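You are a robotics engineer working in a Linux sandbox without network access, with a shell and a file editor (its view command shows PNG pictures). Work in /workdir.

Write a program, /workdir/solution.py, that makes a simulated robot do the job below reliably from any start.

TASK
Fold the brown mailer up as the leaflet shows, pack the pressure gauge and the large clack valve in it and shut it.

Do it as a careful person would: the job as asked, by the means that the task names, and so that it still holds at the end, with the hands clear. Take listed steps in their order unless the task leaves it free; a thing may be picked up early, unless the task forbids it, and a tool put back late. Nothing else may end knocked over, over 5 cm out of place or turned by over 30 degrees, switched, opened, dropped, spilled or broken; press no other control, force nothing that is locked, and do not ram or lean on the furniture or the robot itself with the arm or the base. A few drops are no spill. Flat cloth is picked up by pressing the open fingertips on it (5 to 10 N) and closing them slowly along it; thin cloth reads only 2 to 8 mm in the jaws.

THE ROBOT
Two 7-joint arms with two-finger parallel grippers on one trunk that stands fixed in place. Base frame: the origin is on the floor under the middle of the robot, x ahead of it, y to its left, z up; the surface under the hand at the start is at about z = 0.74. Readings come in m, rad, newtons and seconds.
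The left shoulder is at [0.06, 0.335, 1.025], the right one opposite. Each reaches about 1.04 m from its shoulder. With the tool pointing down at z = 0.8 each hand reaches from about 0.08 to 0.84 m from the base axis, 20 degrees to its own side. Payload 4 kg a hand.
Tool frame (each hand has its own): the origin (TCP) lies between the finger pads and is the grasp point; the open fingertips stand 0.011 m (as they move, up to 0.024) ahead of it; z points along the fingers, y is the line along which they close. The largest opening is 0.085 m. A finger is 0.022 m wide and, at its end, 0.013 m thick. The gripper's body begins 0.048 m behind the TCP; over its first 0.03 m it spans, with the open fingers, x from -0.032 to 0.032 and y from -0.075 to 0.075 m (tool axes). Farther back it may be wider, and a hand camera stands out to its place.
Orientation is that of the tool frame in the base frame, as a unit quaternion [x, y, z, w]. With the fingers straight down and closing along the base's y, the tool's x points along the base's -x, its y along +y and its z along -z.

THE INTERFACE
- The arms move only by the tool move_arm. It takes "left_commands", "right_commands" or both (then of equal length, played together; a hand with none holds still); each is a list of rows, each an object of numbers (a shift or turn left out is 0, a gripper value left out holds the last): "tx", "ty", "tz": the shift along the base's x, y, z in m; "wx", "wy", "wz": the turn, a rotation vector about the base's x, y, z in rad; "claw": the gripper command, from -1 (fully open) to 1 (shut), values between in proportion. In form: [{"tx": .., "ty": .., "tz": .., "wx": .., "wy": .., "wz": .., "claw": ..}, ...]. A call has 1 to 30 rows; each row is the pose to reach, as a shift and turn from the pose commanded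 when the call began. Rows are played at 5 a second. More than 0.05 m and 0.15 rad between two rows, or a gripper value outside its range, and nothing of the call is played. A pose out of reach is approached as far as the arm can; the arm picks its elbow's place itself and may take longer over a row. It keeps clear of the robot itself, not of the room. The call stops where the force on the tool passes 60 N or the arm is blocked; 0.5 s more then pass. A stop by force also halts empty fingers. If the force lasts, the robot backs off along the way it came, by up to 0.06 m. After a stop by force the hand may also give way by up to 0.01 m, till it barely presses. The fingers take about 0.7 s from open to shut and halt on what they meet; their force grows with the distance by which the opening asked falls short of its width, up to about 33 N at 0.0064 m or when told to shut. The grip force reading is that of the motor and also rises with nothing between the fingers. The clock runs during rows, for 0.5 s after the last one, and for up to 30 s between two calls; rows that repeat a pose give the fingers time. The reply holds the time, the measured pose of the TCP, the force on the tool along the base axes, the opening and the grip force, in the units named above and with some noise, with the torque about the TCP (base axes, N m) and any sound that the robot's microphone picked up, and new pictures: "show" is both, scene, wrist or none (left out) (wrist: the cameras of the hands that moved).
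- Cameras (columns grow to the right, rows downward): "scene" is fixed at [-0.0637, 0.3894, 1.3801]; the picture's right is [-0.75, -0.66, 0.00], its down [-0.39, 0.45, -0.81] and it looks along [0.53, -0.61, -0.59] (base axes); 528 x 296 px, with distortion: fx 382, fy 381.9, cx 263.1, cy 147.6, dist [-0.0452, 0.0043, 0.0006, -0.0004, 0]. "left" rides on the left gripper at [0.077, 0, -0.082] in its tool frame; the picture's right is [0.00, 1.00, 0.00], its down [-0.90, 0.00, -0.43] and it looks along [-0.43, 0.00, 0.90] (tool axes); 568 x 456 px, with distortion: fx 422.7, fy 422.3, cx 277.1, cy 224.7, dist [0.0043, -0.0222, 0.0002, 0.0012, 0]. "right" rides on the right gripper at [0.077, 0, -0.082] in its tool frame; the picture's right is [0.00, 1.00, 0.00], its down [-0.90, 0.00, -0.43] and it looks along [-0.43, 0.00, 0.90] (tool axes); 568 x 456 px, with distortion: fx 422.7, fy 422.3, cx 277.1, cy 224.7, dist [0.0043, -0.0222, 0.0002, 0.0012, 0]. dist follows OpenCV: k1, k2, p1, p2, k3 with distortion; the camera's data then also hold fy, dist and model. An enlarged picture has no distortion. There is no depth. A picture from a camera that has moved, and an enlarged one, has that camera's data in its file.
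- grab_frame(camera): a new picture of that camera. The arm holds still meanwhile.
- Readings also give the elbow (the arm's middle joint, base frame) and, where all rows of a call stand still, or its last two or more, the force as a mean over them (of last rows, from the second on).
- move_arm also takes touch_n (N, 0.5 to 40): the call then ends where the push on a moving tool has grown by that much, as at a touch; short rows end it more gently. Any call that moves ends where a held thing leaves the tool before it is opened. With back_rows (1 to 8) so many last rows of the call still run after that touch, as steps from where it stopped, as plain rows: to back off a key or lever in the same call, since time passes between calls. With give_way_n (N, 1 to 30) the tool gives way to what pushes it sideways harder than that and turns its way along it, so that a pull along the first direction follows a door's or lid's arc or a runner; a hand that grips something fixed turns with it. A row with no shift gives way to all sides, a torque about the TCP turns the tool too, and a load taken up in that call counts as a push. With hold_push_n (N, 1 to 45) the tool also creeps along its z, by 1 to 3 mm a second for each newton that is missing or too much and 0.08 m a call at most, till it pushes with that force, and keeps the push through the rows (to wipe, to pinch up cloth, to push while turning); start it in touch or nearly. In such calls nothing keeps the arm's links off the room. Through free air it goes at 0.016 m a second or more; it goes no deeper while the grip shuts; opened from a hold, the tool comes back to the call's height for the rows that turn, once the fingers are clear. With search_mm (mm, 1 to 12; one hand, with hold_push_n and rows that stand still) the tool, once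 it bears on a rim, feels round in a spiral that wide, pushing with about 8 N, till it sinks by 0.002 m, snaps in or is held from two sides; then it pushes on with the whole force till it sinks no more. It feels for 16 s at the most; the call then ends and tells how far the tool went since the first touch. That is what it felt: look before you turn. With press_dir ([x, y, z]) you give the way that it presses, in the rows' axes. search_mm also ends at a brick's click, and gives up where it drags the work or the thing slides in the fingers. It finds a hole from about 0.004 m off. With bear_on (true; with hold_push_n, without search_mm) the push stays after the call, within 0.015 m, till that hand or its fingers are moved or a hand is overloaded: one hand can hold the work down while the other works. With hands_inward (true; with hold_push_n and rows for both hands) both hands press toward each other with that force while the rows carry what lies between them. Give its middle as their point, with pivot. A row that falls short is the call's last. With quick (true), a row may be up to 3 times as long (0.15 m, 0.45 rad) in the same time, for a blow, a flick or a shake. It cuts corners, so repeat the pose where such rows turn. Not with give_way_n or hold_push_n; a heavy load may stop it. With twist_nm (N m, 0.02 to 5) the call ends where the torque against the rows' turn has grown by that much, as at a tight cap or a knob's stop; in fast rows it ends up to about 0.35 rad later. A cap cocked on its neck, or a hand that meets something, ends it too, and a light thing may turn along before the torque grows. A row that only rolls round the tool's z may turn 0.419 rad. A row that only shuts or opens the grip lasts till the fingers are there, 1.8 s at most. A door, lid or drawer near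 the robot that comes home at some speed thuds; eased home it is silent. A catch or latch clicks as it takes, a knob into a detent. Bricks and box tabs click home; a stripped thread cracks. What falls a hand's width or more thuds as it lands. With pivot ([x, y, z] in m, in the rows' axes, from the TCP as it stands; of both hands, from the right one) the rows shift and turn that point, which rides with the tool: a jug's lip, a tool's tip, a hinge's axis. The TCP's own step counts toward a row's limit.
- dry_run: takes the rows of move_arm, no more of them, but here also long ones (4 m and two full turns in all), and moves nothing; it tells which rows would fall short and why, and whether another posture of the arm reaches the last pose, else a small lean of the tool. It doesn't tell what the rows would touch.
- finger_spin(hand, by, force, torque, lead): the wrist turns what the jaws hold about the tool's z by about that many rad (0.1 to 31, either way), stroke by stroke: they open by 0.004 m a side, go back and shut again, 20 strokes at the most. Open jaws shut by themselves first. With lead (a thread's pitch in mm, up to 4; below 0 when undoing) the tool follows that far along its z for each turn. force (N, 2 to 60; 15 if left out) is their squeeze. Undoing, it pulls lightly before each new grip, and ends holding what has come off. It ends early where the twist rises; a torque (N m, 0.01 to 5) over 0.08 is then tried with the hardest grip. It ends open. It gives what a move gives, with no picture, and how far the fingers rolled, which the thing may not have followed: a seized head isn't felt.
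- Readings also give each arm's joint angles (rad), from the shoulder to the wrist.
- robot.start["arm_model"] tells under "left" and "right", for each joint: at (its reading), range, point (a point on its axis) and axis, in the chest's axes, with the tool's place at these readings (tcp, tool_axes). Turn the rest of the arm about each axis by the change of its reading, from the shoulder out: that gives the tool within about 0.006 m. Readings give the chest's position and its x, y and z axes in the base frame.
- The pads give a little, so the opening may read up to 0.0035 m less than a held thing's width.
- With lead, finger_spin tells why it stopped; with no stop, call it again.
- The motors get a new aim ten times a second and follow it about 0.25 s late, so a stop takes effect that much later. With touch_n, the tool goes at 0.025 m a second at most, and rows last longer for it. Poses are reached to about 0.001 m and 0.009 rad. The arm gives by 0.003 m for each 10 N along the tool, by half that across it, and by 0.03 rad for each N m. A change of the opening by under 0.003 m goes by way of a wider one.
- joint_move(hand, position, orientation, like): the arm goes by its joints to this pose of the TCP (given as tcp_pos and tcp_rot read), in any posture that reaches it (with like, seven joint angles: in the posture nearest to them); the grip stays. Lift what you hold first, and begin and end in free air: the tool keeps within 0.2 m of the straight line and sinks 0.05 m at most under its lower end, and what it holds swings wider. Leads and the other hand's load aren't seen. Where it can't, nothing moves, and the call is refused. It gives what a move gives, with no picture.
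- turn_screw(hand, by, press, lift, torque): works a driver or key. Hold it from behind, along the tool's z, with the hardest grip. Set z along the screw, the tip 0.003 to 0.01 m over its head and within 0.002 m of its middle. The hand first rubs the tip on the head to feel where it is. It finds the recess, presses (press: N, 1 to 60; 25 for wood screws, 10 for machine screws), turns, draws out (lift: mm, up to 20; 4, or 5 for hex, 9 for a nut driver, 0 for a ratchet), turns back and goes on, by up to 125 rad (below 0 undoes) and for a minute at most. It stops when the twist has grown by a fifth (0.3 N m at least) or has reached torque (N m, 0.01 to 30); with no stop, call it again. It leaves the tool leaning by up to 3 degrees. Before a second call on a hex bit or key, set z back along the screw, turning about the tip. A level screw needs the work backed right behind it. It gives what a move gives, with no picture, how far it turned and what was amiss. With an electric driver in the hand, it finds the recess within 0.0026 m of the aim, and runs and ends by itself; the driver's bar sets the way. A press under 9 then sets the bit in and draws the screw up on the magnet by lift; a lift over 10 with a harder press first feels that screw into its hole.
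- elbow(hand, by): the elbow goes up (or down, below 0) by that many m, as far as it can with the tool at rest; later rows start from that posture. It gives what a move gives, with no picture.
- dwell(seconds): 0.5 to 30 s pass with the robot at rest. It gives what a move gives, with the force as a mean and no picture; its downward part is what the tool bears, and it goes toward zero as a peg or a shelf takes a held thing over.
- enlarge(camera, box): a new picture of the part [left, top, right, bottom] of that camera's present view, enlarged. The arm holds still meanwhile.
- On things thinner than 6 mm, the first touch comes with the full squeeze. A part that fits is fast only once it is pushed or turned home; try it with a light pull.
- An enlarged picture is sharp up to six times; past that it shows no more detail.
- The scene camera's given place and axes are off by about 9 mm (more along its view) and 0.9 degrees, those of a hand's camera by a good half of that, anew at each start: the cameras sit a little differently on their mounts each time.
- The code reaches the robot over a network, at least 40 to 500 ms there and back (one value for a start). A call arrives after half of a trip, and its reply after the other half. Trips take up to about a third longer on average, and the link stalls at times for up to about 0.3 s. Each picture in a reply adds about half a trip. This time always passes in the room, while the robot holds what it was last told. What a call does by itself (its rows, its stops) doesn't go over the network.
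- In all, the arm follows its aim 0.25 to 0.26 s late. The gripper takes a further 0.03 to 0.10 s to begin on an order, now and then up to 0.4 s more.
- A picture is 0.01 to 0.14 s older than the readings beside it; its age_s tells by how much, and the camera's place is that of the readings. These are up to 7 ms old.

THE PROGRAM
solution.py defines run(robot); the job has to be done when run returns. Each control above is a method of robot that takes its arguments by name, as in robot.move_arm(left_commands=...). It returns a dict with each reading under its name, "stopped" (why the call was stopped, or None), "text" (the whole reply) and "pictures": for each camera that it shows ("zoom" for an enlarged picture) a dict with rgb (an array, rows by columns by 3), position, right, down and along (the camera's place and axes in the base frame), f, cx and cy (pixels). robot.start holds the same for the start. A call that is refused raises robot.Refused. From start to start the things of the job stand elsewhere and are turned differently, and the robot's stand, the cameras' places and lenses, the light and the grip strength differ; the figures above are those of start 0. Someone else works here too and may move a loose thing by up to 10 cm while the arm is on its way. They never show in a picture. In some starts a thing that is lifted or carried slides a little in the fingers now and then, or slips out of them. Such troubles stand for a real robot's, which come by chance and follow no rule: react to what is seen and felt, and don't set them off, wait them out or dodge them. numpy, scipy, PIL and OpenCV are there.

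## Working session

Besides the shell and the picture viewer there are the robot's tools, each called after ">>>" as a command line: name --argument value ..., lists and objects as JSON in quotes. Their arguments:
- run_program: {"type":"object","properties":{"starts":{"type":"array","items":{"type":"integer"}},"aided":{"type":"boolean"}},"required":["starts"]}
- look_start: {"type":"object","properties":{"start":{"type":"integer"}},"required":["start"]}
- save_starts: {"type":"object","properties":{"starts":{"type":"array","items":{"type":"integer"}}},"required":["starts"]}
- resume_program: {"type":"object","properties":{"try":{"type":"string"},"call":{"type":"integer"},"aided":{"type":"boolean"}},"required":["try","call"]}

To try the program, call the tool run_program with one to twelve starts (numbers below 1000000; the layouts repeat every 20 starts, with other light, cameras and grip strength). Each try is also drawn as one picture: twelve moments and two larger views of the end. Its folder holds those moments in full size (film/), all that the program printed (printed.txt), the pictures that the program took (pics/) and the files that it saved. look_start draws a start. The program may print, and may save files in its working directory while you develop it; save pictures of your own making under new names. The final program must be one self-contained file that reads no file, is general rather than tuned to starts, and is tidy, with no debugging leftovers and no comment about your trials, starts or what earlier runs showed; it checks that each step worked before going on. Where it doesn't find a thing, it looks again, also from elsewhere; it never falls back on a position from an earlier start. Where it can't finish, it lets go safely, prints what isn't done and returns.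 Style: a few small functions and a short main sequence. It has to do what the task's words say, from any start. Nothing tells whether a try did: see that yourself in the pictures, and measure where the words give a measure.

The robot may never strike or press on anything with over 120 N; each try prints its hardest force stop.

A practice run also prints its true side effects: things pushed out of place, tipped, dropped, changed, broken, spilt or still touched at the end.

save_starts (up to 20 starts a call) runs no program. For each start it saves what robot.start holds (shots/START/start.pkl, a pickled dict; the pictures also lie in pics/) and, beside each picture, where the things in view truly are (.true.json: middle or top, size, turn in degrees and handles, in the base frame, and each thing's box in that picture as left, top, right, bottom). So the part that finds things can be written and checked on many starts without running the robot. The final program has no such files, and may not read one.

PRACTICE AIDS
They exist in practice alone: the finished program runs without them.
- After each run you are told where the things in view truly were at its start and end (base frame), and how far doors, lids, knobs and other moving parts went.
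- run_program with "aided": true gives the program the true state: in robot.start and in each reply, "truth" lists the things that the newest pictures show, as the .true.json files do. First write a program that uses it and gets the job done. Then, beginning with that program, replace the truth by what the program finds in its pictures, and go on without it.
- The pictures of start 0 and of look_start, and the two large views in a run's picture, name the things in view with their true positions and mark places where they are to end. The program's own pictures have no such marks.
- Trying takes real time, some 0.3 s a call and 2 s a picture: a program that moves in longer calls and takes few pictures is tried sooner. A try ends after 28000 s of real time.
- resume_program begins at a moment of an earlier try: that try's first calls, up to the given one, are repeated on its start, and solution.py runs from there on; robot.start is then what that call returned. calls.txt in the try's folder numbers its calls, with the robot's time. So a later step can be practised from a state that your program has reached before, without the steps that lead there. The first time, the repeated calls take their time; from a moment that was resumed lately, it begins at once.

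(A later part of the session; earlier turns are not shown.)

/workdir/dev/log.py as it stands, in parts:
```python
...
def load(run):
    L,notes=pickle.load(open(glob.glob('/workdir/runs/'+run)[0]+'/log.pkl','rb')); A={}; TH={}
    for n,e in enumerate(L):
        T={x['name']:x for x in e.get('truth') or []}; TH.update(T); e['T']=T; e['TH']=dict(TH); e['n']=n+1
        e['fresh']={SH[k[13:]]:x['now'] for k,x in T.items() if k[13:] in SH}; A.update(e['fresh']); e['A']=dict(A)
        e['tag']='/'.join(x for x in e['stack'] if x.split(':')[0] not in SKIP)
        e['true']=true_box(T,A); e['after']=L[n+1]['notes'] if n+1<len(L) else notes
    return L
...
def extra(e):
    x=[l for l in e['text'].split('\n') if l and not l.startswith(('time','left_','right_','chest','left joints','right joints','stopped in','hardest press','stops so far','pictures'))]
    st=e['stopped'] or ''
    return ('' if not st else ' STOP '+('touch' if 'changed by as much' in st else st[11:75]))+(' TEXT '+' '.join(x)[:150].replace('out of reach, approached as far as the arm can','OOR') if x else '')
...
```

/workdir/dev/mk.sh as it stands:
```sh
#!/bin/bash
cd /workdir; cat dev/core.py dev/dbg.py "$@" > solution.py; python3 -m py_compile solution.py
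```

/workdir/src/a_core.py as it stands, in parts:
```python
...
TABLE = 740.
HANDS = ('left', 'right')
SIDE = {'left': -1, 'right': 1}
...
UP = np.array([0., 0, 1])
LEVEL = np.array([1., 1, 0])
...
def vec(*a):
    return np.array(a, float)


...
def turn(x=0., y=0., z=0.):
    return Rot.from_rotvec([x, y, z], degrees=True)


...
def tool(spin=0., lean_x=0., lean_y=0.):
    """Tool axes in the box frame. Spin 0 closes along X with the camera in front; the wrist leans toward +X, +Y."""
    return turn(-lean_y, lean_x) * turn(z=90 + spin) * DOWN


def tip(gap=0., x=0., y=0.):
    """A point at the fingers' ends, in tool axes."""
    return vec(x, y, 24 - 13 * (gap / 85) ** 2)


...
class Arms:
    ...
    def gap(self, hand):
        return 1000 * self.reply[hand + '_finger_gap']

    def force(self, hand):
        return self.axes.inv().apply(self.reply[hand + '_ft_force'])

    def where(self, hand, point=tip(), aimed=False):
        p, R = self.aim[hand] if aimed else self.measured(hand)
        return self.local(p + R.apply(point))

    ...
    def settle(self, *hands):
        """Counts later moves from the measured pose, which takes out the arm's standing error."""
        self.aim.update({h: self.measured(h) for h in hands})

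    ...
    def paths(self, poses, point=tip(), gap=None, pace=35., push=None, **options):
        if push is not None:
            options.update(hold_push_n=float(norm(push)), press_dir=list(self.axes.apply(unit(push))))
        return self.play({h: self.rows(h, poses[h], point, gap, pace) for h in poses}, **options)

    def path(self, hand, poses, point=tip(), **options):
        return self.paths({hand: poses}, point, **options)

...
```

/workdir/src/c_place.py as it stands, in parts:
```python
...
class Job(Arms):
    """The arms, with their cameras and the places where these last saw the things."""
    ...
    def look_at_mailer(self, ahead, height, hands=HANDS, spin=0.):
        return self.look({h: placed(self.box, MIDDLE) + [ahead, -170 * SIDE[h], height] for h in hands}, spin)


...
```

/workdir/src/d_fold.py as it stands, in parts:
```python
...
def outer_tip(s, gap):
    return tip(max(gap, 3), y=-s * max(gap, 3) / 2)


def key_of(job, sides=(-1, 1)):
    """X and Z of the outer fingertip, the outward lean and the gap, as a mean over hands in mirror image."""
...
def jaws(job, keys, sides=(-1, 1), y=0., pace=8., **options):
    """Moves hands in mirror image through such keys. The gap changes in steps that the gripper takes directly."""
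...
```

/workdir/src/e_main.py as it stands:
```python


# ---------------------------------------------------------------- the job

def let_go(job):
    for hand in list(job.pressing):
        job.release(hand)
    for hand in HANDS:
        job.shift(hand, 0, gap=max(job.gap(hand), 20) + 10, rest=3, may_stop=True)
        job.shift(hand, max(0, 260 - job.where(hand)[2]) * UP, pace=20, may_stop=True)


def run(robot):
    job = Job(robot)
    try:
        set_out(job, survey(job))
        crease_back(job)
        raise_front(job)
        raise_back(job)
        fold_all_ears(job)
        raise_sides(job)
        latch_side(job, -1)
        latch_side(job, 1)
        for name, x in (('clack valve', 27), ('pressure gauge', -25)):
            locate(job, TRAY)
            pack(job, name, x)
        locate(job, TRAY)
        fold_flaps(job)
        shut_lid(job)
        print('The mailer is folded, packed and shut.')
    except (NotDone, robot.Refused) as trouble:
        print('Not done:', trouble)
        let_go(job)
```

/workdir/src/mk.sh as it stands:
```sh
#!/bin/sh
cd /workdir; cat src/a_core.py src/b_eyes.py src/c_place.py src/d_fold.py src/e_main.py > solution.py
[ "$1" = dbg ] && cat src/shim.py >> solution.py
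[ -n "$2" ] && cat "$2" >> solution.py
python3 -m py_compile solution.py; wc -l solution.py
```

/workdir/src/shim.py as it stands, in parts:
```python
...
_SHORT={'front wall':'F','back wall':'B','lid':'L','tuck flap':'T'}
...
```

```bash
cd /workdir; for s in 3 17 10; do echo == $s; python3 dev/log.py 062_start$s 'bend_flaps|pinch_flaps' 'lo lt li ro rt ri' | cut -c1-230; done
```

```text
== 3
130 t397 raise_sides:858/bend_flaps:834 L -179,2,98.8 g85.0 f0,0,1 e-1,2,-1 R 176,-1,100.4 g85.2 f0,0,0 e-2,-1,0 | li=1 ri=1 lt=-1 rt=-1 ro=0 lo=0
131 t399 jaws:828 L -176,1,10.6 g85.0 f0,0,0 R 175,0,10.8 g85.2 f0,0,0 | li=1 ri=1 rt=-1 lt=-1 ro=0 lo=0
132 t400 jaws:828 L -171,-1,3.4 g85.0 f-1,0,0 R 172,-1,3.3 g85.2 f1,0,1 | ri=1 li=1 rt=-1 lt=-1 lo=0 ro=0
133 t402 jaws:828 L -164,0,5.5 g85.0 f-3,0,4 e7,0,3 R 167,0,3.5 g85.2 f4,0,1 e-4,0,1 | ri=0 lt=0 li=0 rt=0 lo=0 ro=0 box-3,0,0.0
134 t406 jaws:828 L -126,-1,45.3 g85.0 f1,0,1 e26,-1,-1 R 124,1,46.1 g85.2 f1,0,2 e-27,1,-1 | ro=0 lo=0 lt=0 rt=1 li=0 ri=1 box2,0,1.2
135 t408 jaws:828 L -111,0,54.4 g85.0 f0,1,0 R 111,0,54.8 g85.2 f0,0,0 | lo=0 ro=0 lt=0 rt=1 li=0 ri=1 box2,0,0.9
136 t412 jaws:828 L -200,0,11.8 g45.1 f0,-1,1 R 200,0,11.7 g45.1 f1,-1,1 | ri=1 li=0 rt=1 lt=0 ro=0 lo=0 box2,0,0.9
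137 t416 jaws:828 L -151,0,49.7 g45.1 f0,0,0 R 151,-1,49.6 g45.1 f0,0,0 | ri=1 lt=0 rt=1 li=0 lo=0 ro=0 box-9,1,0.4
138 t420 jaws:828 L -146,0,28.9 g0.1 f0,0,0 R 146,-1,30.2 g0.0 f0,0,0 | lt=0 rt=1 lo=0 ri=1 ro=0 li=0 box-9,1,0.4
== 17
143 t478 raise_sides:858/bend_flaps:834 L -177,-2,98.4 g85.5 f0,1,0 e1,-1,-2 R 178,0,100.2 g84.8 f0,0,-1 | li=1 ri=0 lt=-1 rt=0 lo=0 ro=0
144 t479 jaws:828 L -175,-1,10.4 g85.5 f-1,0,0 R 176,0,10.8 g84.8 f1,1,1 | li=1 ri=0 lt=-1 rt=0 ro=0 lo=0
145 t481 jaws:828 L -171,0,3.5 g85.5 f0,0,1 R 171,1,3.2 g85.3 f1,0,2 | li=1 ri=0 rt=0 lt=-1 ro=0 lo=0
146 t483 jaws:828 L -168,0,5.3 g85.5 f-3,-1,4 e2,0,2 R 168,0,3.1 g85.3 f6,-1,0 e-3,0,0 | ri=0 li=1 lt=-1 rt=0 lo=0 ro=0 box-2,0,-0.0
147 t486 jaws:828 L -127,-1,45.9 g85.5 f-1,0,1 e27,-1,-1 R 126,0,46.8 g84.9 f0,1,0 e-28,0,0 | lo=0 ro=0 lt=-1 rt=0 li=1 ri=0
148 t488 jaws:828 L -112,0,54.2 g85.5 f0,0,-1 R 113,0,53.9 g84.9 f-1,1,0 | lo=0 ro=0 rt=0 lt=-1 ri=0 li=1
149 t492 jaws:828 L -199,-1,11.8 g44.7 f0,-1,1 R 198,-1,11.9 g44.7 f1,0,1 | ri=0 li=1 rt=0 lt=-1 ro=0 lo=0
150 t495 jaws:828 L -151,0,49.3 g44.7 f0,-1,0 R 151,0,48.7 g44.7 f0,0,1 | rt=0 lt=-1 ri=0 li=0 ro=0 lo=0
151 t498 jaws:828 L -145,1,29.4 g0.0 f-1,1,0 R 146,0,29.2 g0.0 f0,0,0 | rt=0 lt=-1 ro=0 lo=0 li=0 ri=0
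== 10
122 t397 raise_sides:858/bend_flaps:834 L -178,0,100.0 g85.4 f0,0,0 R 177,-1,99.4 g85.4 f0,0,0 | ri=1 li=0 rt=-1 lt=0 ro=0 lo=0
123 t398 jaws:828 L -177,1,11.6 g85.4 f0,0,0 R 175,-1,10.2 g85.4 f1,0,0 | ri=1 li=0 rt=-1 lt=0 ro=0 lo=0
124 t400 jaws:828 L -171,0,3.1 g85.4 f0,1,2 R 172,1,3.7 g85.4 f1,0,0 | li=0 ri=1 lt=0 rt=-1 lo=0 ro=0
125 t402 jaws:828 L -169,0,3.1 g85.7 f-6,-1,4 R 171,1,3.4 g85.4 f5,-1,1 | li=0 ri=1 lt=0 rt=-1 lo=0 ro=0
126 t405 jaws:828 L -159,0,45.8 g85.0 f-5,0,1 e-2,0,-1 R 158,0,46.8 g85.4 f3,0,2 | li=13 ri=13 lt=13 rt=14 lo=6 ro=7
127 t407 jaws:828 L -145,0,56.3 g85.7 f-4,0,3 R 145,0,55.5 g85.7 f4,0,2 | ri=18 li=18 rt=33 lt=34 ro=0 lo=-0
128 t409 jaws:828 L -196,-1,12.3 g45.4 f-1,1,0 e2,-1,0 R 196,1,12.0 g44.7 f0,0,2 e-3,1,0 | li=4 ri=4 lt=12 rt=11 lo=0 ro=0
129 t412 jaws:828 L -149,0,49.8 g45.4 f-1,1,-1 e2,0,0 R 148,1,49.2 g44.7 f0,1,-1 e-2,1,0 | li=13 ri=13 lt=28 rt=27 lo=13 ro=12 box-3,1,-0.6
130 t416 jaws:828 L -144,0,30.3 g2.8 f-3,-1,1 R 145,0,30.0 g2.6 f3,0,0 | ri=9 li=7 lt=74 rt=73 lo=8 ro=8 box0,2,-0.4
```

```bash
cd /workdir; python3 dev/log.py 062_start12 'fold_all_ears|raise_back' 'F B L lfe lbe rfe rbe' | cut -c1-200
```

```text
122 t341 raise_back:749/pin:669/hold_flap:662/hold:185 L -146,0,16.4 g80.6 f0,0,0 e-1,0,-4 | lfe=-12 lbe=0 rfe=-12 F=87 B=15 box2,3,0.9
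123 t343 hold:186 L -146,0,10.8 g80.6 f0,1,1 e-1,0,8 | lfe=-12 lbe=0 rfe=-12 F=87 B=15 box2,3,0.7 STOP touch
124 t344 hold:188 L -146,0,9.9 g84.0 f-3,0,35 | lfe=-12 lbe=0 rfe=-12 F=87 B=15 box2,3,0.7
125 t347 look:444 R 52,-93,208.1 g0.1 f0,1,-1 e-3,3,1 | lfe=-12 lbe=0 F=87 B=15 rfe=-12 L=0 box2,3,0.6
126 t348 look:445 R 168,-40,223.6 g85.1 f0,0,0 e-1,1,4 | lfe=-12 lbe=0 F=87 B=15 rfe=-12 L=0 box2,3,0.6
127 t349 look:446 R 168,-40,223.6 g85.1 f0,0,0 e-1,1,4 | lfe=-12 lbe=0 F=87 B=15 rfe=-12 L=0 box2,3,0.6 FIT 0.62 err -0.4,0.1,0.0 FIT 0.62 err -0.4,0.0,0.1 FIT 0.57 err -0.3,1.0,-0.3
128 t357 raise_back:750 R -37,276,18.5 g0.1 f2,12,4 e4,5,0 | lfe=-12 lbe=0 L=-1 F=87 B=16
129 t364 raise_back:752 R -41,81,200.5 g0.1 f1,2,0 e-1,-1,-2 | lfe=-12 lbe=0 L=10 F=87 B=77 rbe=0 box1,-2,-0.8
130 t368 raise_back:752 R -25,24,49.9 g0.1 f0,-8,13 e-1,-5,3 | B=127 L=10 lbe=0 lfe=-12 F=87 rbe=0 box1,-2,-0.8
131 t371 overbend:715 R -22,24,32.6 g0.1 f2,3,14 e0,4,5 | B=141 lbe=-7 L=10 lfe=-12 F=87 rbe=-7 box1,-2,-0.8
132 t372 overbend:718 R -23,22,30.6 g0.1 f2,4,18 e0,4,6 | B=144 lbe=-13 L=10 lfe=-12 F=87 rbe=-13 box1,-2,-0.8
133 t380 dwell:181 L -147,-2,9.9 g83.8 f-1,-4,36 R -23,20,27.6 g0.1 f1,2,12 | B=148 lbe=-28 L=4 lfe=-12 F=82 rbe=-28 box1,-2,-0.8
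134 t384 raise_back:754 R -41,183,258.7 g0.1 f0,1,0 e-1,2,-1 | lfe=-12 lbe=-12 F=82 B=88 L=8 box1,-2,-0.8
135 t388 raise_back:755 R 222,3,148.0 g0.1 f0,1,-1 e2,3,-2 | lfe=-12 lbe=-12 F=82 B=88 L=8 box1,-2,-0.8
136 t394 fold_all_ears:794/fold_ears:777/fold_ear:770 R 49,-29,15.1 g0.1 f2,2,0 | rfe=149 F=64 lbe=-12 lfe=-12 rbe=-12 B=88 box1,-2,-0.8
137 t400 fold_ear:770 R 175,-25,68.3 g0.1 f0,0,0 | lbe=-12 lfe=-12 rfe=85 rbe=-12 box1,-2,-0.8
138 t407 fold_ear:770 R 55,32,13.2 g0.1 f12,0,2 e5,2,-2 | rbe=151 rfe=85 lbe=-12 B=84 lfe=-12 box-1,4,1.6
139 t413 fold_ear:770 R 176,25,67.4 g0.1 f0,1,0 e1,0,-3 | lbe=-12 lfe=-12 rbe=86 rfe=68
140 t414 fold_ears:779 R 135,2,19.0 g24.0 f0,-1,1 e0,3,-1 | rfe=68 rbe=86 lbe=-12 lfe=-12
141 t419 fold_ears:780 R 166,-1,68.0 g24.0 f0,-1,0 e1,-1,-2 | lbe=-12 lfe=-12 rfe=85 rbe=86
142 t421 hold:185 R 147,0,16.5 g79.6 f-1,0,0 e2,0,-3 | lbe=-12 rbe=86 lfe=-12 rfe=85
143 t422 hold:186 R 147,-1,10.9 g79.9 f1,0,1 e2,-1,8 | lbe=-12 lfe=-12 rbe=86 rfe=85 STOP touch
144 t424 hold:188 R 147,-1,9.6 g83.6 f0,0,34 e-1,0,-2 | lbe=-12 rbe=86 lfe=-12 rfe=85
145 t425 release:193 L -147,-3,21.5 g79.4 f0,0,0 e0,-1,-32 | lbe=-12 lfe=-12 rbe=86 rfe=85 STOP row 4 (left hand): the held thing left the tool; the commanded p
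146 t427 release:193 L -148,-2,53.9 g79.4 f0,-1,0 | rbe=86 rfe=85 lbe=-12 lfe=-12
147 t428 release:195 L -178,-5,94.3 g79.4 f0,0,0 e0,-3,0 | rbe=86 rfe=85 lbe=-12 lfe=-12
148 t430 fold_ear:770 L -174,-85,72.4 g0.0 f-1,-1,0 e-122,-55,60 | rbe=86 rfe=85 lfe=-12 B=85 F=72 TEXT left hand OOR: row 3 (row 3: joint 4 at its end (1 is at the shoulder); short by 0.007 m and 0.0
149 t436 fold_ear:770 L -298,-78,126.5 g0.0 f0,-1,0 e-120,-53,59 | rbe=86 rfe=85 B=85 F=72 L=8
150 t443 fold_ear:770 L -174,-23,70.8 g0.0 f0,0,0 e-121,-53,58 | rbe=86 rfe=85 lfe=-12 lbe=-12
151 t449 fold_ear:770 L -298,-28,127.3 g0.0 f0,-1,-1 e-120,-53,60 | rbe=86 rfe=85 B=85 F=72 L=8
152 t451 fold_ears:779 L -256,-55,75.3 g24.1 f0,0,0 e-118,-55,58 | rbe=86 rfe=85 B=85 F=72 lfe=-12
153 t455 fold_ears:780 L -289,-54,125.7 g24.1 f0,0,0 e-121,-54,58 | rbe=86 rfe=85 B=85 F=72 L=8
154 t459 square_walls:786 L -156,-143,105.4 g0.1 f0,0,-1 e-120,-52,60 | rbe=86 rfe=85 lfe=-12 B=85 F=72 L=8
155 t462 square_walls:787 L -155,-111,104.7 g0.1 f0,-1,0 e-120,-53,59 | rbe=86 rfe=85 lfe=-12 B=85 F=72
156 t466 square_walls:788 L -154,113,241.5 g0.1 f0,0,0 e-119,-51,56 | rbe=86 rfe=85 B=85 F=72 L=8 lbe=-12
157 t469 square_walls:789 L -156,2,254.0 g0.1 f0,1,0 e-121,-55,59 | rbe=86 rfe=85 B=85 F=72 L=8 lbe=-12
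158 t472 square_walls:790 L -292,-28,304.4 g0.1 f0,-1,0 e-122,-52,59 | rbe=86 rfe=85 B=85 F=72 L=8 lbe=-12 lfe=-12
159 t473 release:193 R 146,1,23.4 g80.0 f0,0,1 e0,2,-30 | rbe=86 rfe=85 B=85 F=72 L=8 lbe=-12 lfe=-12 box0,2,0.3 STOP row 4 (right hand): the held thing left the tool; the commanded 
160 t475 release:193 R 147,-1,55.0 g79.6 f1,-1,0 | rfe=85 rbe=86 F=72 B=85 L=8 lfe=-12 box0,2,0.3
161 t476 release:195 R 177,-2,93.8 g79.6 f0,1,0 | rfe=85 rbe=86 L=8 F=72 B=85 lfe=-12 box0,2,0.3
162 t478 look:444 L -292,-28,304.4 g0.1 f1,0,0 e-121,-52,59 R 175,0,218.2 g80.1 f-1,0,0 e-2,2,-1 | rfe=85 rbe=86 L=8 B=85 F=72 box0,2,0.3
163 t482 look:445 L -292,-87,278.8 g85.2 f0,1,0 e-121,-52,59 R 168,-43,218.6 g85.0 f0,0,1 | rfe=85 L=8 rbe=86 F=72 B=85 box0,2,0.3
164 t483 look:446 L -292,-87,278.9 g85.2 f0,0,0 e-121,-52,59 R 168,-43,218.6 g85.0 f0,-1,0 | rfe=85 L=8 rbe=86 F=72 B=85 box0,2,0.3 FIT 0.72 err -0.4,0.1,-0.2 FIT 0.73 err -0.4,0.1,-0.2 FIT 0.74 err -
```

View /workdir/runs/062_start12/film.png

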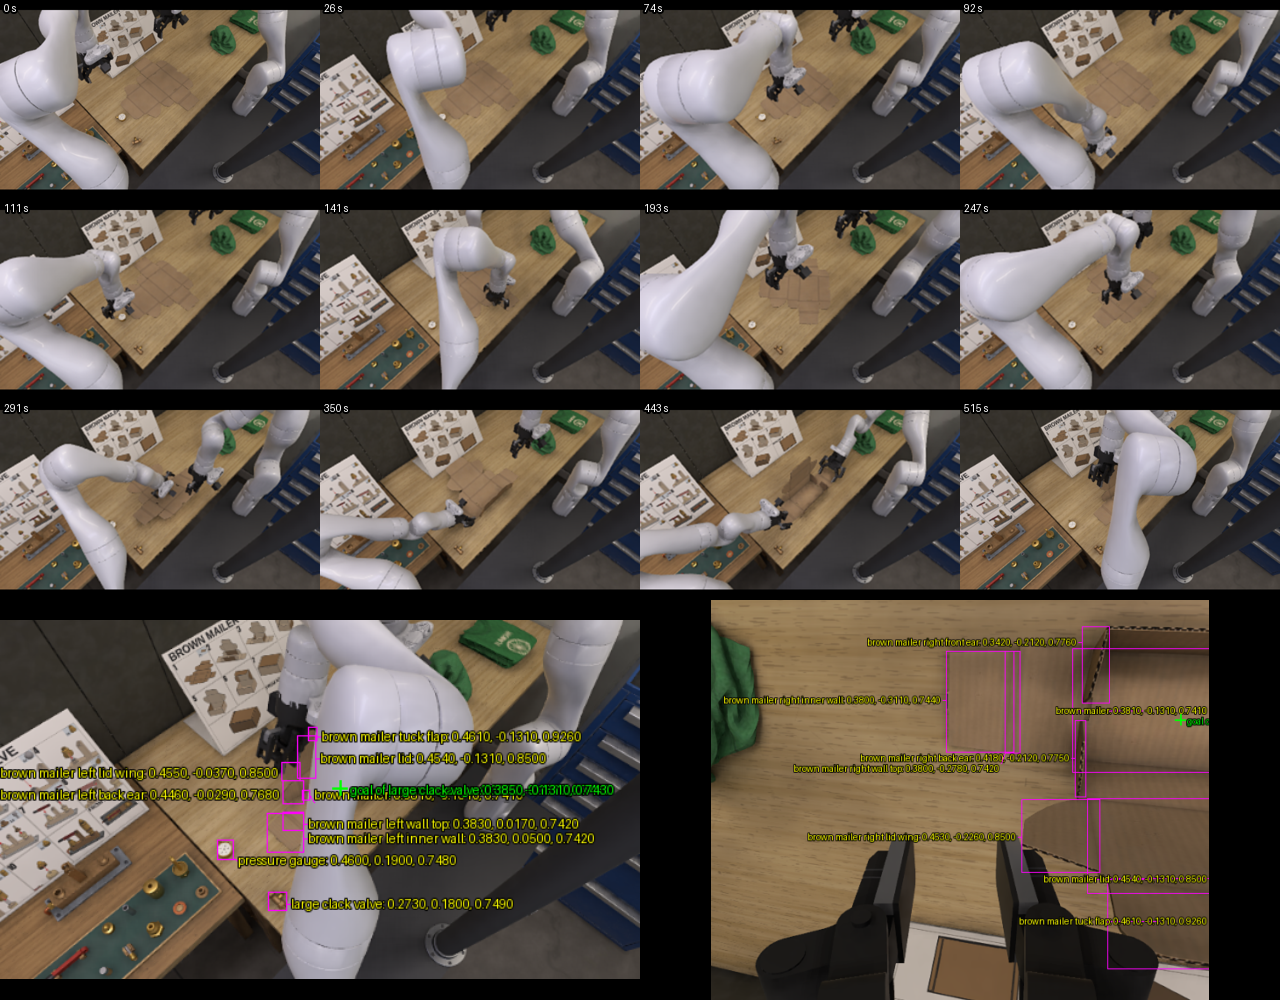

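```bash
cd /workdir; python3 - <<'E'
import sys; sys.path.insert(0,'dev')
from log import *
L=load('062_start12')
print(L[147]['text'][:1500]); print(L[147]['stopped'])
for s in (10,0,3,9,12,17):
    L=load('062_start%d'%s)
    for e in L:
        if 'out of reach' in e['text']: print(s,e['n'],e['tag'],extra(e)[:200])
E
```

```text
time: 430.2
left_tcp_pos: [0.2935, 0.0673, 0.8294]
left_tcp_rot: [0.658, -0.649, 0.273, 0.268]
left_ft_force: [-0.6, 0.5, -0.5]
left_wrist_torque: [0.05, 0.0, 0.02]
left_finger_gap: 0.0
left_gripper_force: 28.0
left_joint angles: [-0.487, 0.958, -1.004, 2.532, 0.026, -0.23, 1.36]
left_elbow: [0.3597, 0.4983, 1.2694]
left hand out of reach, approached as far as the arm can: row 3 (row 3: joint 4 at its end (1 is at the shoulder); short by 0.007 m and 0.0 rad)
right_tcp_pos: [0.3837, -0.2772, 0.7575]
right_tcp_rot: [0.645, 0.66, 0.27, -0.276]
right_ft_force: [0.2, -0.7, 33.9]
right_still pressing with: 35
right_wrist_torque: [-0.02, 0.11, -0.14]
right_finger_gap: 0.0836
right_gripper_force: 13.7
right_joint angles: [-0.963, 1.077, -0.707, 2.098, -0.164, 0.511, 2.199]
right_elbow: [0.2645, -0.6392, 1.2303]
left joints allow a turn about the tool's z of: [2.793, -5.76]
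chest position: [-0.0005, 0.0003, 1.0247]
chest axes: [[1.0, 0.0, 0.0004], [0.0, 1.0, -0.0003], [-0.0004, 0.0003, 1.0]]
None
12 148 fold_all_ears:797/fold_ears:777/fold_ear:770  TEXT left hand OOR: row 3 (row 3: joint 4 at its end (1 is at the shoulder); short by 0.007 m and 0.0 rad)
12 171 raise_sides:858/bend_flaps:843/jaws:828  TEXT left hand OOR: row 9 (row 9: joint 3, 7 at its end (1 is at the shoulder); short by 0.006 m and 0.035 rad)
12 172 raise_sides:859/pinch_flaps:848/jaws:828  TEXT left hand OOR: row 7 (row 7: joint 3, 7 at its end (1 is at the shoulder); short by 0.004 m and 0.035 rad)
```

```bash
cd /workdir; python3 - <<'E'
import json,glob
for s in range(20):
    T={}
    for f in glob.glob(f'shots/{s}/pics/*.true.json'):
        d=json.load(open(f)); d=d if isinstance(d,list) else d.get('things',d)
        for x in d: T[x['name']]=x
    print(s,[(k[:14],[round(1000*v) for v in x['centre']],[round(1000*v) for v in x.get('size',[])]) for k,x in T.items() if x.get('centre') and (x['centre'][1]<-0.33 and 'mailer' not in k or 'mailer leaflet' in k)])
E
for s in 10 3 17; do python3 dev/log.py 062_start$s 'raise_back:75|overbend' 'F B L' | tail -8 | head -6| cut -c1-200; done
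```

```text
0 [('mailer leaflet', [773, -135, 873], [420, 193, 265])]
1 []
2 []
3 []
4 []
5 []
6 [('green t-shirt', [407, -609, 773], []), ('mailer leaflet', [773, -165, 873], [420, 193, 265])]
7 []
8 [('mailer leaflet', [773, -118, 873], [420, 193, 265])]
9 []
10 []
11 []
12 []
13 [('green t-shirt', [407, -709, 773], [])]
14 []
15 []
16 []
17 []
18 []
19 []
85 t264 raise_back:750 R -38,276,21.8 g0.0 f0,9,2 e2,5,4 | L=0 F=87 B=17
86 t271 raise_back:752 R -40,81,201.7 g0.0 f-1,1,0 | L=10 F=87 B=77 box0,-2,-0.9
87 t276 raise_back:752 R -24,30,46.7 g0.0 f0,1,2 | B=126 L=1 F=87 box0,-2,-0.9
88 t278 overbend:715 R -23,24,33.9 g0.0 f0,4,11 e0,4,6 | B=140 L=1 F=87 box0,-2,-0.9
89 t279 overbend:718 R -23,22,31.6 g0.0 f1,6,14 e0,4,8 | B=143 L=1 F=87 box0,-2,-0.9
90 t288 dwell:181 L -144,2,9.0 g85.6 f0,-2,33 R -23,20,28.3 g0.0 f0,3,11 | B=148 L=1 F=87 box0,-2,-1.0
93 t259 raise_back:750 R -41,276,21.4 g0.3 f0,8,2 e-1,5,3 | L=0 F=87 B=17
94 t266 raise_back:752 R -41,81,202.1 g0.3 f0,1,0 | L=10 F=87 B=77 box0,-2,-0.4
95 t271 raise_back:752 R -25,30,45.2 g0.3 f0,1,1 | B=127 L=1 F=87 box0,-2,-0.4
96 t273 overbend:715 R -23,25,33.1 g0.3 f0,5,9 e-1,5,5 | B=140 L=1 F=87 box0,-2,-0.4
97 t274 overbend:718 R -23,24,31.0 g0.3 f2,4,14 e-1,6,7 | B=143 L=1 F=87 box0,-2,-0.4
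98 t283 dwell:181 L -144,1,9.2 g86.6 f-1,-4,36 R -23,21,27.8 g0.3 f1,2,10 | B=148 L=1 F=87 box0,-2,-0.4
106 t334 raise_back:750 R -37,276,22.4 g0.0 f1,9,3 e3,5,4 | L=0 F=86 B=17
107 t341 raise_back:752 R -40,81,204.6 g0.0 f0,0,0 | L=10 F=86 B=78
108 t346 raise_back:752 R -26,26,50.8 g0.0 f1,-3,7 e-1,-3,4 | L=2 B=127 F=86
109 t349 overbend:715 R -23,24,34.2 g0.0 f1,6,10 e-1,4,6 | B=140 L=1 F=86
110 t350 overbend:718 R -23,23,32.0 g0.0 f2,4,14 e-1,5,8 | B=144 L=1 F=86
111 t359 dwell:181 L -145,-5,9.3 g86.6 f1,-3,34 R -23,20,28.7 g0.0 f0,2,9 | B=148 L=1 F=86
```

```bash
cd /workdir; cat > dev/x_base.py <<'E'

# ---- experiment helpers (truth)
def true_box(job):
    T={x['name']:x for x in job.reply.get('truth') or []}
    b=T['brown mailer']; return vec(1000*b['centre'][0],1000*b['centre'][1],b['yaw'])
def angles(job):
    return {_SHORT[x['name'][13:]]:round(x['now']) for x in job.reply.get('truth') or [] if x['name'][13:] in _SHORT and abs(x['now'])>1.5}
def st(job,h,P=None):
    p=job.where(h,tip(job.gap(h)) if P is None else P); f=job.force(h)
    return '%s %.1f,%.1f,%.2f f%.1f,%.1f,%.1f'%(h[0].upper(),*p,*f)
E
cat > dev/x1.py <<'E'
def _run(robot):
    job=Job(robot); job.box=true_box(job); job.look_at_mailer(-85,220); job.box=true_box(job)
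    def both(): return ' '.join(st(job,h,outer_tip(SIDE[h],85)) for h in HANDS)
    job.paths({h: [(vec(SIDE[h] * 178, 0, 100), tool(0, 4 * SIDE[h]))] for h in HANDS}, tip(85), gap=85)
    squeeze = dict(hold_push_n=5.5, hands_inward=True)
    def down(y,z,lean):
        jaws(job, [(221, 8, lean, 85)] * 2, pace=30,y=y); job.settle(*HANDS)
    def up(y,lean):
        jaws(job, [(221, key_of(job)[1], lean, 85),(221, 12, lean, 85)], y=y)
        try: job.box=true_box(job)
        except Exception: print('no truth')
    for y,z,lean in ((0,-.3,4),(-26,-.3,4),(0,1,4)):
        print('ramp',y,z,lean); down(y,z,lean); x0=213.5 if y==0 else 210.5
        jaws(job, [(219, z, lean, 85)]*2,y=y)
        for x in np.arange(x0,x0-5.1,-1):
            jaws(job, [(x, z, lean, 85)]*2,y=y); print('  ',x,both(),angles(job))
            if abs(job.force('left')[0])>10: break
        up(y,lean)
    for rep in range(4):
        for name,y,z,lean,x in (('A',0,-.3,4,213),('B',0,-.3,4,211.3),('C',-26,-.3,4,210),('D',0,-1.3,4,213),('E',-26,-1,4,208.3)):
            down(y,z,lean)
            jaws(job, [(219, z, lean, 85), (219, z, lean, 85), (x, z, lean, 85)],y=y); a=both()
            jaws(job, [(x, z, lean, 85)] * 6,y=y, **squeeze); print(name,a,'->',both(),angles(job))
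            up(y,lean)
E
cat dev/x_base.py dev/x1.py > /tmp/x.py; src/mk.sh dbg /tmp/x.py
```

```text
1094 solution.py
```

>>> run_program --starts '[10]' --aided true

```text
start 10: the program ran to its end; ended at 153 s after 111 calls; force stops 0; side effects: none; picture: runs/063_start10/film.png
truly, at the start (base frame, m): brown mailer middle [0.492, -0.15, 0.741], turned -96.0 degrees; pressure gauge middle [0.338, 0.173, 0.748], turned 37.0 degrees; brown mailer inside top [0.496, -0.151, 0.743], turned -96.0 degrees; large clack valve middle [0.559, 0.204, 0.749], turned -147.0 degrees; brown mailer back wall middle [0.574, -0.158, 0.741], turned to -0.0 degrees (shut 90.0, open 0.0); whistle bowl middle [0.577, 0.395, 0.799], turned -90.0 degrees; brown mailer right outer wall middle [0.481, -0.264, 0.741], turned to -0.0 degrees (shut 90.0, open 0.0); brown mailer right back ear middle [0.562, -0.26, 0.741], turned to 0.0 degrees (shut 90.0, open 0.0); whistle disc middle [0.509, 0.393, 0.758], turned -90.0 degrees; brown mailer front wall middle [0.411, -0.142, 0.741], turned to 0.0 degrees (shut 90.0, open 0.0); brown mailer right wall top middle [0.478, -0.298, 0.741], turned to -0.0 degrees (shut 90.0, open 0.0); brown mailer right front ear middle [0.402, -0.244, 0.741], turned to -0.0 degrees (shut 90.0, open 0.0); brown mailer right inner wall middle [0.474, -0.33, 0.741], turned to -0.0 degrees (shut 90.0, open 0.0); brown mailer left inner wall middle [0.51, 0.03, 0.741], turned to -0.0 degrees (shut 90.0, open 0.0); brown mailer lid middle [0.654, -0.166, 0.741], turned to -0.0 degrees (shut 90.0, open 0.0); brown mailer right lid wing middle [0.645, -0.26, 0.741], turned to 0.0 degrees (shut 90.0, open 0.0)
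truly, at the end (base frame, m): brown mailer middle [0.491, -0.146, 0.741], turned -95.0 degrees; pressure gauge middle [0.338, 0.173, 0.748], turned 37.0 degrees; brown mailer inside top [0.495, -0.146, 0.743], turned -95.0 degrees; large clack valve middle [0.559, 0.204, 0.749], turned -147.0 degrees; brown mailer left inner wall middle [0.506, 0.034, 0.742], turned to -0.0 degrees (shut 90.0, open 0.0); brown mailer right inner wall middle [0.476, -0.326, 0.742], turned to 0.0 degrees (shut 90.0, open 0.0); brown mailer left wall top middle [0.503, 0.002, 0.742], turned to -0.0 degrees (shut 90.0, open 0.0); brown mailer right wall top middle [0.479, -0.293, 0.742], turned to 0.0 degrees (shut 90.0, open 0.0); brown mailer left outer wall middle [0.5, -0.032, 0.742], turned to 0.1 degrees (shut 90.0, open 0.0); brown mailer right outer wall middle [0.481, -0.259, 0.742], turned to 0.0 degrees (shut 90.0, open 0.0); brown mailer right front ear middle [0.402, -0.241, 0.742], turned to 0.0 degrees (shut 90.0, open 0.0); brown mailer left front ear middle [0.419, -0.037, 0.742], turned to 0.0 degrees (shut 90.0, open 0.0); brown mailer left back ear middle [0.58, -0.05, 0.742], turned to 0.0 degrees (shut 90.0, open 0.0); brown mailer right back ear middle [0.563, -0.255, 0.742], turned to 0.0 degrees (shut 90.0, open 0.0); brown mailer front wall middle [0.409, -0.139, 0.742], turned to 0.0 degrees (shut 90.0, open 0.0); brown mailer left lid wing middle [0.661, -0.065, 0.742], turned to 0.0 degrees (shut 90.0, open 0.0)
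truly, parts that move: brown mailer back wall turns from 90 (shut) to 0 (open) degrees: -0 at the start, -0 to -0 on the way, 0 at the end; brown mailer right outer wall turns from 90 (shut) to 0 (open) degrees: -0 at the start, -0 to 0.4 on the way, 0 at the end; brown mailer right back ear turns from 90 (shut) to 0 (open) degrees: 0 at the start, 0 to 0 on the way, 0 at the end; brown mailer front wall turns from 90 (shut) to 0 (open) degrees: 0 at the start, 0 to 0 on the way, 0 at the end; brown mailer right wall top turns from 90 (shut) to 0 (open) degrees: -0 at the start, -0 to 0.2 on the way, 0 at the end; brown mailer right front ear turns from 90 (shut) to 0 (open) degrees: -0 at the start, -0 to -0 on the way, 0 at the end; brown mailer right inner wall turns from 90 (shut) to 0 (open) degrees: -0 at the start, -0 to 0.2 on the way, 0 at the end; brown mailer left inner wall turns from 90 (shut) to 0 (open) degrees: -0 at the start, -0 to -0 on the way, -0 at the end
6.0,0.1,0.7 {}
C L -210.1,-25.2,0.09 f-1.4,-0.1,2.1 R 210.6,-25.1,0.41 f0.3,0.6,0.6 -> L -209.0,-25.3,0.05 f-4.3,-0.2,1.8 R 210.0,-26.1,0.38 f5.1,-0.2,0.3 {}
D L -213.5,1.0,0.32 f-2.0,0.4,2.7 R 214.1,1.2,0.49 f1.3,-0.2,2.2 -> L -212.3,1.0,0.29 f-4.9,0.1,3.4 R 212.8,1.0,0.26 f5.4,-0.2,2.8 {}
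E L -209.7,-25.5,0.16 f-2.3,0.2,2.4 R 209.8,-25.9,0.19 f2.0,0.2,3.3 -> L -209.5,-25.4,0.03 f-6.2,0.8,2.2 R 209.6,-25.9,0.09 f5.3,0.1,2.9 {}
A L -213.5,1.0,0.43 f-1.3,0.6,3.2 R 212.9,-0.1,0.21 f-0.1,1.5,1.5 -> L -212.9,1.2,0.28 f-5.2,-0.4,2.6 R 212.2,-0.5,0.49 f5.7,-0.7,0.8 {}
B L -212.8,0.9,0.22 f-2.9,-0.6,3.2 R 212.5,0.3,0.25 f2.2,0.1,-0.8 -> L -212.7,1.0,0.20 f-4.9,-1.0,1.8 R 212.3,0.3,0.33 f6.2,1.2,0.4 {}
C L -210.9,-25.9,0.19 f-1.7,0.1,2.3 R 211.0,-25.6,0.31 f1.5,0.6,3.0 -> L -209.1,-26.3,0.26 f-4.7,1.1,2.4 R 209.9,-25.7,0.08 f7.4,1.1,4.1 {}
D L -214.4,0.6,0.31 f-1.6,1.1,2.9 R 213.3,0.6,0.30 f-0.7,-1.0,2.5 -> L -212.5,0.0,0.17 f-5.4,1.0,2.2 R 212.6,0.2,0.26 f4.9,0.5,3.4 {}
E L -210.0,-25.0,0.11 f-4.2,1.0,3.7 R 209.2,-25.9,0.18 f3.1,0.3,1.7 -> L -209.9,-25.1,0.17 f-5.7,-0.6,3.4 R 209.1,-25.9,0.18 f4.2,1.0,3.3 {}
A L -214.1,0.0,0.44 f-1.1,0.3,2.7 R 212.7,-0.6,0.51 f0.4,-1.0,-0.1 -> L -213.3,-0.1,0.29 f-6.2,0.7,2.2 R 212.0,0.2,0.37 f4.9,-0.8,1.0 {}
B L -212.5,1.0,0.21 f-2.1,1.7,2.0 R 213.1,0.2,0.34 f2.4,0.2,2.6 -> L -212.4,0.6,0.19 f-5.3,0.6,1.8 R 212.9,0.3,0.39 f6.8,0.1,3.0 {}
C L -209.6,-25.7,0.26 f-1.9,0.5,3.6 R 211.1,-25.6,0.39 f2.1,-0.5,1.6 -> L -209.3,-25.6,0.30 f-5.6,-0.1,3.4 R 209.9,-26.0,0.47 f5.3,1.1,2.6 {}
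D L -213.5,0.4,0.42 f-1.0,0.0,3.4 R 212.7,0.5,0.13 f-0.2,0.8,2.7 -> L -212.8,0.5,0.19 f-6.3,0.7,4.1 R 212.5,0.1,0.08 f2.9,1.4,2.7 {}
E L -209.6,-25.9,0.37 f-3.4,-0.2,3.1 R 209.8,-25.6,0.23 f3.2,-0.3,3.0 -> L -209.5,-25.8,0.25 f-6.1,-0.5,4.1 R 209.7,-25.5,0.22 f5.1,-1.0,3.0 {}
A L -213.2,1.2,0.33 f-1.0,1.4,2.7 R 213.9,-0.4,0.23 f0.8,1.2,1.4 -> L -212.0,0.7,0.39 f-4.4,0.2,3.8 R 213.0,-0.8,0.40 f6.4,0.6,1.3 {}
B L -212.3,-0.3,0.06 f-2.6,-0.4,1.0 R 212.9,-0.7,0.47 f2.4,0.0,-0.1 -> L -212.5,0.8,0.33 f-5.6,-0.2,1.0 R 212.7,-0.3,0.45 f5.5,0.5,0.3 {}
C L -210.9,-26.1,0.38 f0.1,0.2,0.7 R 210.0,-25.8,0.58 f0.6,0.5,0.2 -> L -210.0,-25.5,0.15 f-6.2,-0.4,0.9 R 209.2,-26.3,0.32 f5.8,-0.9,0.2 {}
D L -213.8,0.3,0.31 f-1.7,0.2,3.5 R 215.9,-0.2,0.12 f2.5,-0.7,3.8 -> L -211.4,0.7,0.19 f-4.1,-1.4,3.2 R 213.9,-0.2,0.15 f5.0,-0.4,3.5 {}
E L -209.7,-25.5,-0.03 f-2.6,0.2,6.1 R 209.4,-25.8,0.38 f2.4,-0.2,4.6 -> L -209.6,-25.4,0.04 f-6.1,-1.1,4.2 R 209.4,-25.8,0.38 f6.3,0.7,3.1 {}
```

```bash
cd /workdir; head -28 runs/063_start10/printed.txt | cut -c1-170; python3 - <<'E'
import sys; sys.path.insert(0,'dev')
from log import *
for run,ns in (('062_start3',(131,132,133)),('062_start17',(144,145,146)),('062_start10',(123,124,125))):
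    L=load(run)
    for n in ns:
        e=L[n-1]; o=''
        for h in HANDS:
            ax=turn(z=e['true'][2]).inv(); R=Rot.from_quat(e[h+'_tcp_rot']); p=1000*vec(*e[h+'_tcp_pos'])-TABLE*UP; s=SIDE[h]
            q=ax.apply(p+R.apply(tip(85,y=-s*42.5))-e['true']*LEVEL); ends=[(p+R.apply(tip(85,x=x,y=-s*42.5)))[2] for x in (-11,11)]
            o+=' %s %.1f,%.1f,%.2f (%.2f %.2f) f%s'%(h[0],*q,*ends,np.round(ax.apply(e[h+'_ft_force']),1))
        print(run,n,o,{k:v for k,v in e['fresh'].items() if k in('lo','lt','li','ro','rt','ri')})
    print([l for l in L[ns[2]-1]['text'].split('\n') if not l.startswith(('time','left_','right_','chest'))])
E
```

```text
ramp 0 -0.3 4
   213.5 L -213.0,-0.3,0.25 f0.8,0.4,0.4 R 213.4,0.7,0.19 f0.5,-0.4,1.2 {}
   212.5 L -212.8,-0.4,0.23 f-1.4,-0.6,0.2 R 212.5,0.9,0.30 f2.2,-0.5,0.6 {}
   211.5 L -212.2,0.1,0.20 f-3.6,0.6,0.6 R 212.8,1.0,0.20 f3.9,0.3,-0.6 {}
   210.5 L -212.5,0.4,0.20 f-5.1,0.2,0.6 R 212.4,1.3,0.49 f3.9,0.4,-0.4 {}
   209.5 L -212.5,0.8,0.47 f-7.0,0.2,0.9 R 212.5,1.1,0.57 f5.4,0.1,1.0 {}
   208.5 L -213.0,1.2,0.35 f-8.2,-0.7,1.3 R 211.9,0.9,0.36 f7.8,-1.7,-0.6 {}
ramp -26 -0.3 4
   210.5 L -210.9,-26.4,0.22 f-1.2,-0.4,1.3 R 209.8,-25.9,0.44 f-0.6,0.5,0.1 {}
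   209.5 L -209.9,-25.7,0.30 f-0.6,-1.5,2.6 R 209.3,-25.9,0.44 f1.3,-0.5,0.4 {}
   208.5 L -210.0,-25.7,0.29 f-2.4,-0.2,2.6 R 209.2,-25.9,0.24 f1.9,-0.3,-0.1 {}
   207.5 L -209.9,-25.7,0.22 f-3.2,-0.4,1.3 R 209.1,-25.7,0.32 f4.0,-0.3,0.4 {}
   206.5 L -210.0,-25.6,0.18 f-5.9,-0.5,3.9 R 209.1,-26.1,0.31 f5.2,-0.6,-0.4 {}
   205.5 L -210.0,-25.6,0.27 f-6.1,-0.4,2.6 R 208.9,-26.5,0.29 f7.4,0.4,-0.2 {}
ramp 0 1 4
   213.5 L -213.9,-0.2,1.16 f-0.9,-0.1,-0.2 R 214.0,-0.8,1.42 f-0.2,0.6,0.9 {}
   212.5 L -212.8,0.4,1.36 f-0.1,-0.2,-0.3 R 212.7,-0.6,0.32 f0.5,-0.0,0.4 {}
   211.5 L -211.7,0.4,2.15 f0.1,-0.1,1.9 R 212.2,-0.4,0.42 f1.2,-0.1,1.1 {}
   210.5 L -211.4,0.5,2.58 f-1.3,0.4,2.8 R 211.7,-0.5,0.51 f3.0,-0.2,1.5 {}
   209.5 L -210.1,0.2,2.68 f-0.9,0.1,2.8 R 210.2,-1.1,0.52 f2.4,0.1,0.1 {}
   208.5 L -209.7,0.2,2.87 f-2.1,-0.7,3.5 R 209.5,-0.8,1.51 f3.0,0.2,0.2 {}
A L -213.0,0.4,0.42 f0.1,-0.2,-0.7 R 214.2,0.4,0.31 f0.7,-1.0,2.1 -> L -212.7,0.5,0.37 f-6.1,-0.3,0.8 R 212.4,-0.3,0.31 f5.9,-0.2,1.1 {}
B L -212.1,0.1,0.21 f-2.5,-0.6,0.0 R 213.3,-0.2,0.31 f3.2,0.5,1.5 -> L -212.2,0.2,0.18 f-5.0,-0.4,1.2 R 212.9,-0.7,0.29 f6.0,0.1,0.7 {}
C L -210.1,-25.2,0.09 f-1.4,-0.1,2.1 R 210.6,-25.1,0.41 f0.3,0.6,0.6 -> L -209.0,-25.3,0.05 f-4.3,-0.2,1.8 R 210.0,-26.1,0.38 f5.1,-0.2,0.3 {}
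D L -213.5,1.0,0.32 f-2.0,0.4,2.7 R 214.1,1.2,0.49 f1.3,-0.2,2.2 -> L -212.3,1.0,0.29 f-4.9,0.1,3.4 R 212.8,1.0,0.26 f5.4,-0.2,2.8 {}
E L -209.7,-25.5,0.16 f-2.3,0.2,2.4 R 209.8,-25.9,0.19 f2.0,0.2,3.3 -> L -209.5,-25.4,0.03 f-6.2,0.8,2.2 R 209.6,-25.9,0.09 f5.3,0.1,2.9 {}
A L -213.5,1.0,0.43 f-1.3,0.6,3.2 R 212.9,-0.1,0.21 f-0.1,1.5,1.5 -> L -212.9,1.2,0.28 f-5.2,-0.4,2.6 R 212.2,-0.5,0.49 f5.7,-0.7,0.8 {}
B L -212.8,0.9,0.22 f-2.9,-0.6,3.2 R 212.5,0.3,0.25 f2.2,0.1,-0.8 -> L -212.7,1.0,0.20 f-4.9,-1.0,1.8 R 212.3,0.3,0.33 f6.2,1.2,0.4 {}
062_start3 131  l -218.8,1.5,7.65 (7.53 7.77) f[0.4 0.3 0.4] r 216.7,-0.6,8.09 (8.10 8.08) f[-0.4 -0.3 -0.3] {'li': 0.9, 'ri': 0.9, 'rt': -0.8, 'lt': -0.9, 'ro': 0.1, 'lo': 0.1}
062_start3 132  l -213.9,-0.3,0.63 (0.71 0.55) f[-0.7 -0.1  0.2] r 213.8,-0.8,0.33 (0.36 0.30) f[0.6 0.  0.6] {'ri': 0.9, 'li': 0.9, 'rt': -0.8, 'lt': -0.9, 'lo': 0.1, 'ro': 0.1}
062_start3 133  l -203.2,0.4,2.98 (3.08 2.88) f[-2.6  0.4  4. ] r 212.3,-0.6,0.29 (0.27 0.30) f[ 3.7 -0.4  1. ] {'ri': 0.1, 'lt': -0.5, 'li': 0.4, 'rt': -0.1, 'lo': 0.0, 'ro': 0.0}
["left joints allow a turn about the tool's z of: [1.396, -6.283]", "right joints allow a turn about the tool's z of: [6.283, -1.222]"]
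062_start17 144  l -218.4,-0.9,7.17 (7.14 7.20) f[-0.6  0.5 -0.5] r 217.8,-1.0,8.10 (8.11 8.09) f[0.6 1.3 0.6] {'li': 1.2, 'ri': 0.4, 'lt': -1.3, 'rt': -0.4, 'ro': 0.0, 'lo': 0.1}
062_start17 145  l -214.4,-0.3,0.35 (0.34 0.36) f[-0.2 -0.   0.8] r 212.8,0.2,0.24 (0.22 0.25) f[ 0.8 -0.5  1.9] {'li': 1.2, 'ri': 0.4, 'rt': -0.4, 'lt': -1.3, 'ro': 0.0, 'lo': 0.1}
062_start17 146  l -209.2,0.0,2.49 (2.55 2.43) f[-2.8 -1.   4.4] r 212.1,0.1,0.22 (0.21 0.23) f[ 5.9 -0.7  0.5] {'ri': 0.2, 'li': 0.7, 'lt': -0.9, 'rt': -0.2, 'lo': 0.1, 'ro': 0.0}
["left joints allow a turn about the tool's z of: [1.396, -6.283]", "right joints allow a turn about the tool's z of: [6.283, -1.222]"]
062_start10 123  l -219.5,0.5,8.63 (8.60 8.66) f[ 0.2 -0.2  0.3] r 217.4,-1.3,7.32 (7.25 7.40) f[ 0.5 -0.2 -0.2] {'ri': 1.3, 'li': 0.5, 'rt': -1.4, 'lt': -0.5, 'ro': 0.1, 'lo': 0.1}
062_start10 124  l -213.4,-0.5,0.30 (0.27 0.33) f[-0.4  0.8  1.8] r 214.1,-0.1,0.38 (0.43 0.33) f[ 1.1  0.  -0.3] {'li': 0.5, 'ri': 1.3, 'lt': -0.5, 'rt': -1.4, 'lo': 0.1, 'ro': 0.1}
062_start10 125  l -212.8,-0.1,0.12 (0.09 0.15) f[-5.9 -1.   4.3] r 212.5,-0.3,0.43 (0.48 0.38) f[ 5.3 -0.7  1. ] {'li': 0.3, 'ri': 0.8, 'lt': -0.3, 'rt': -0.9, 'lo': 0.0, 'ro': 0.1}
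["left joints allow a turn about the tool's z of: [1.571, -6.283]", "right joints allow a turn about the tool's z of: [6.283, -1.222]"]
```

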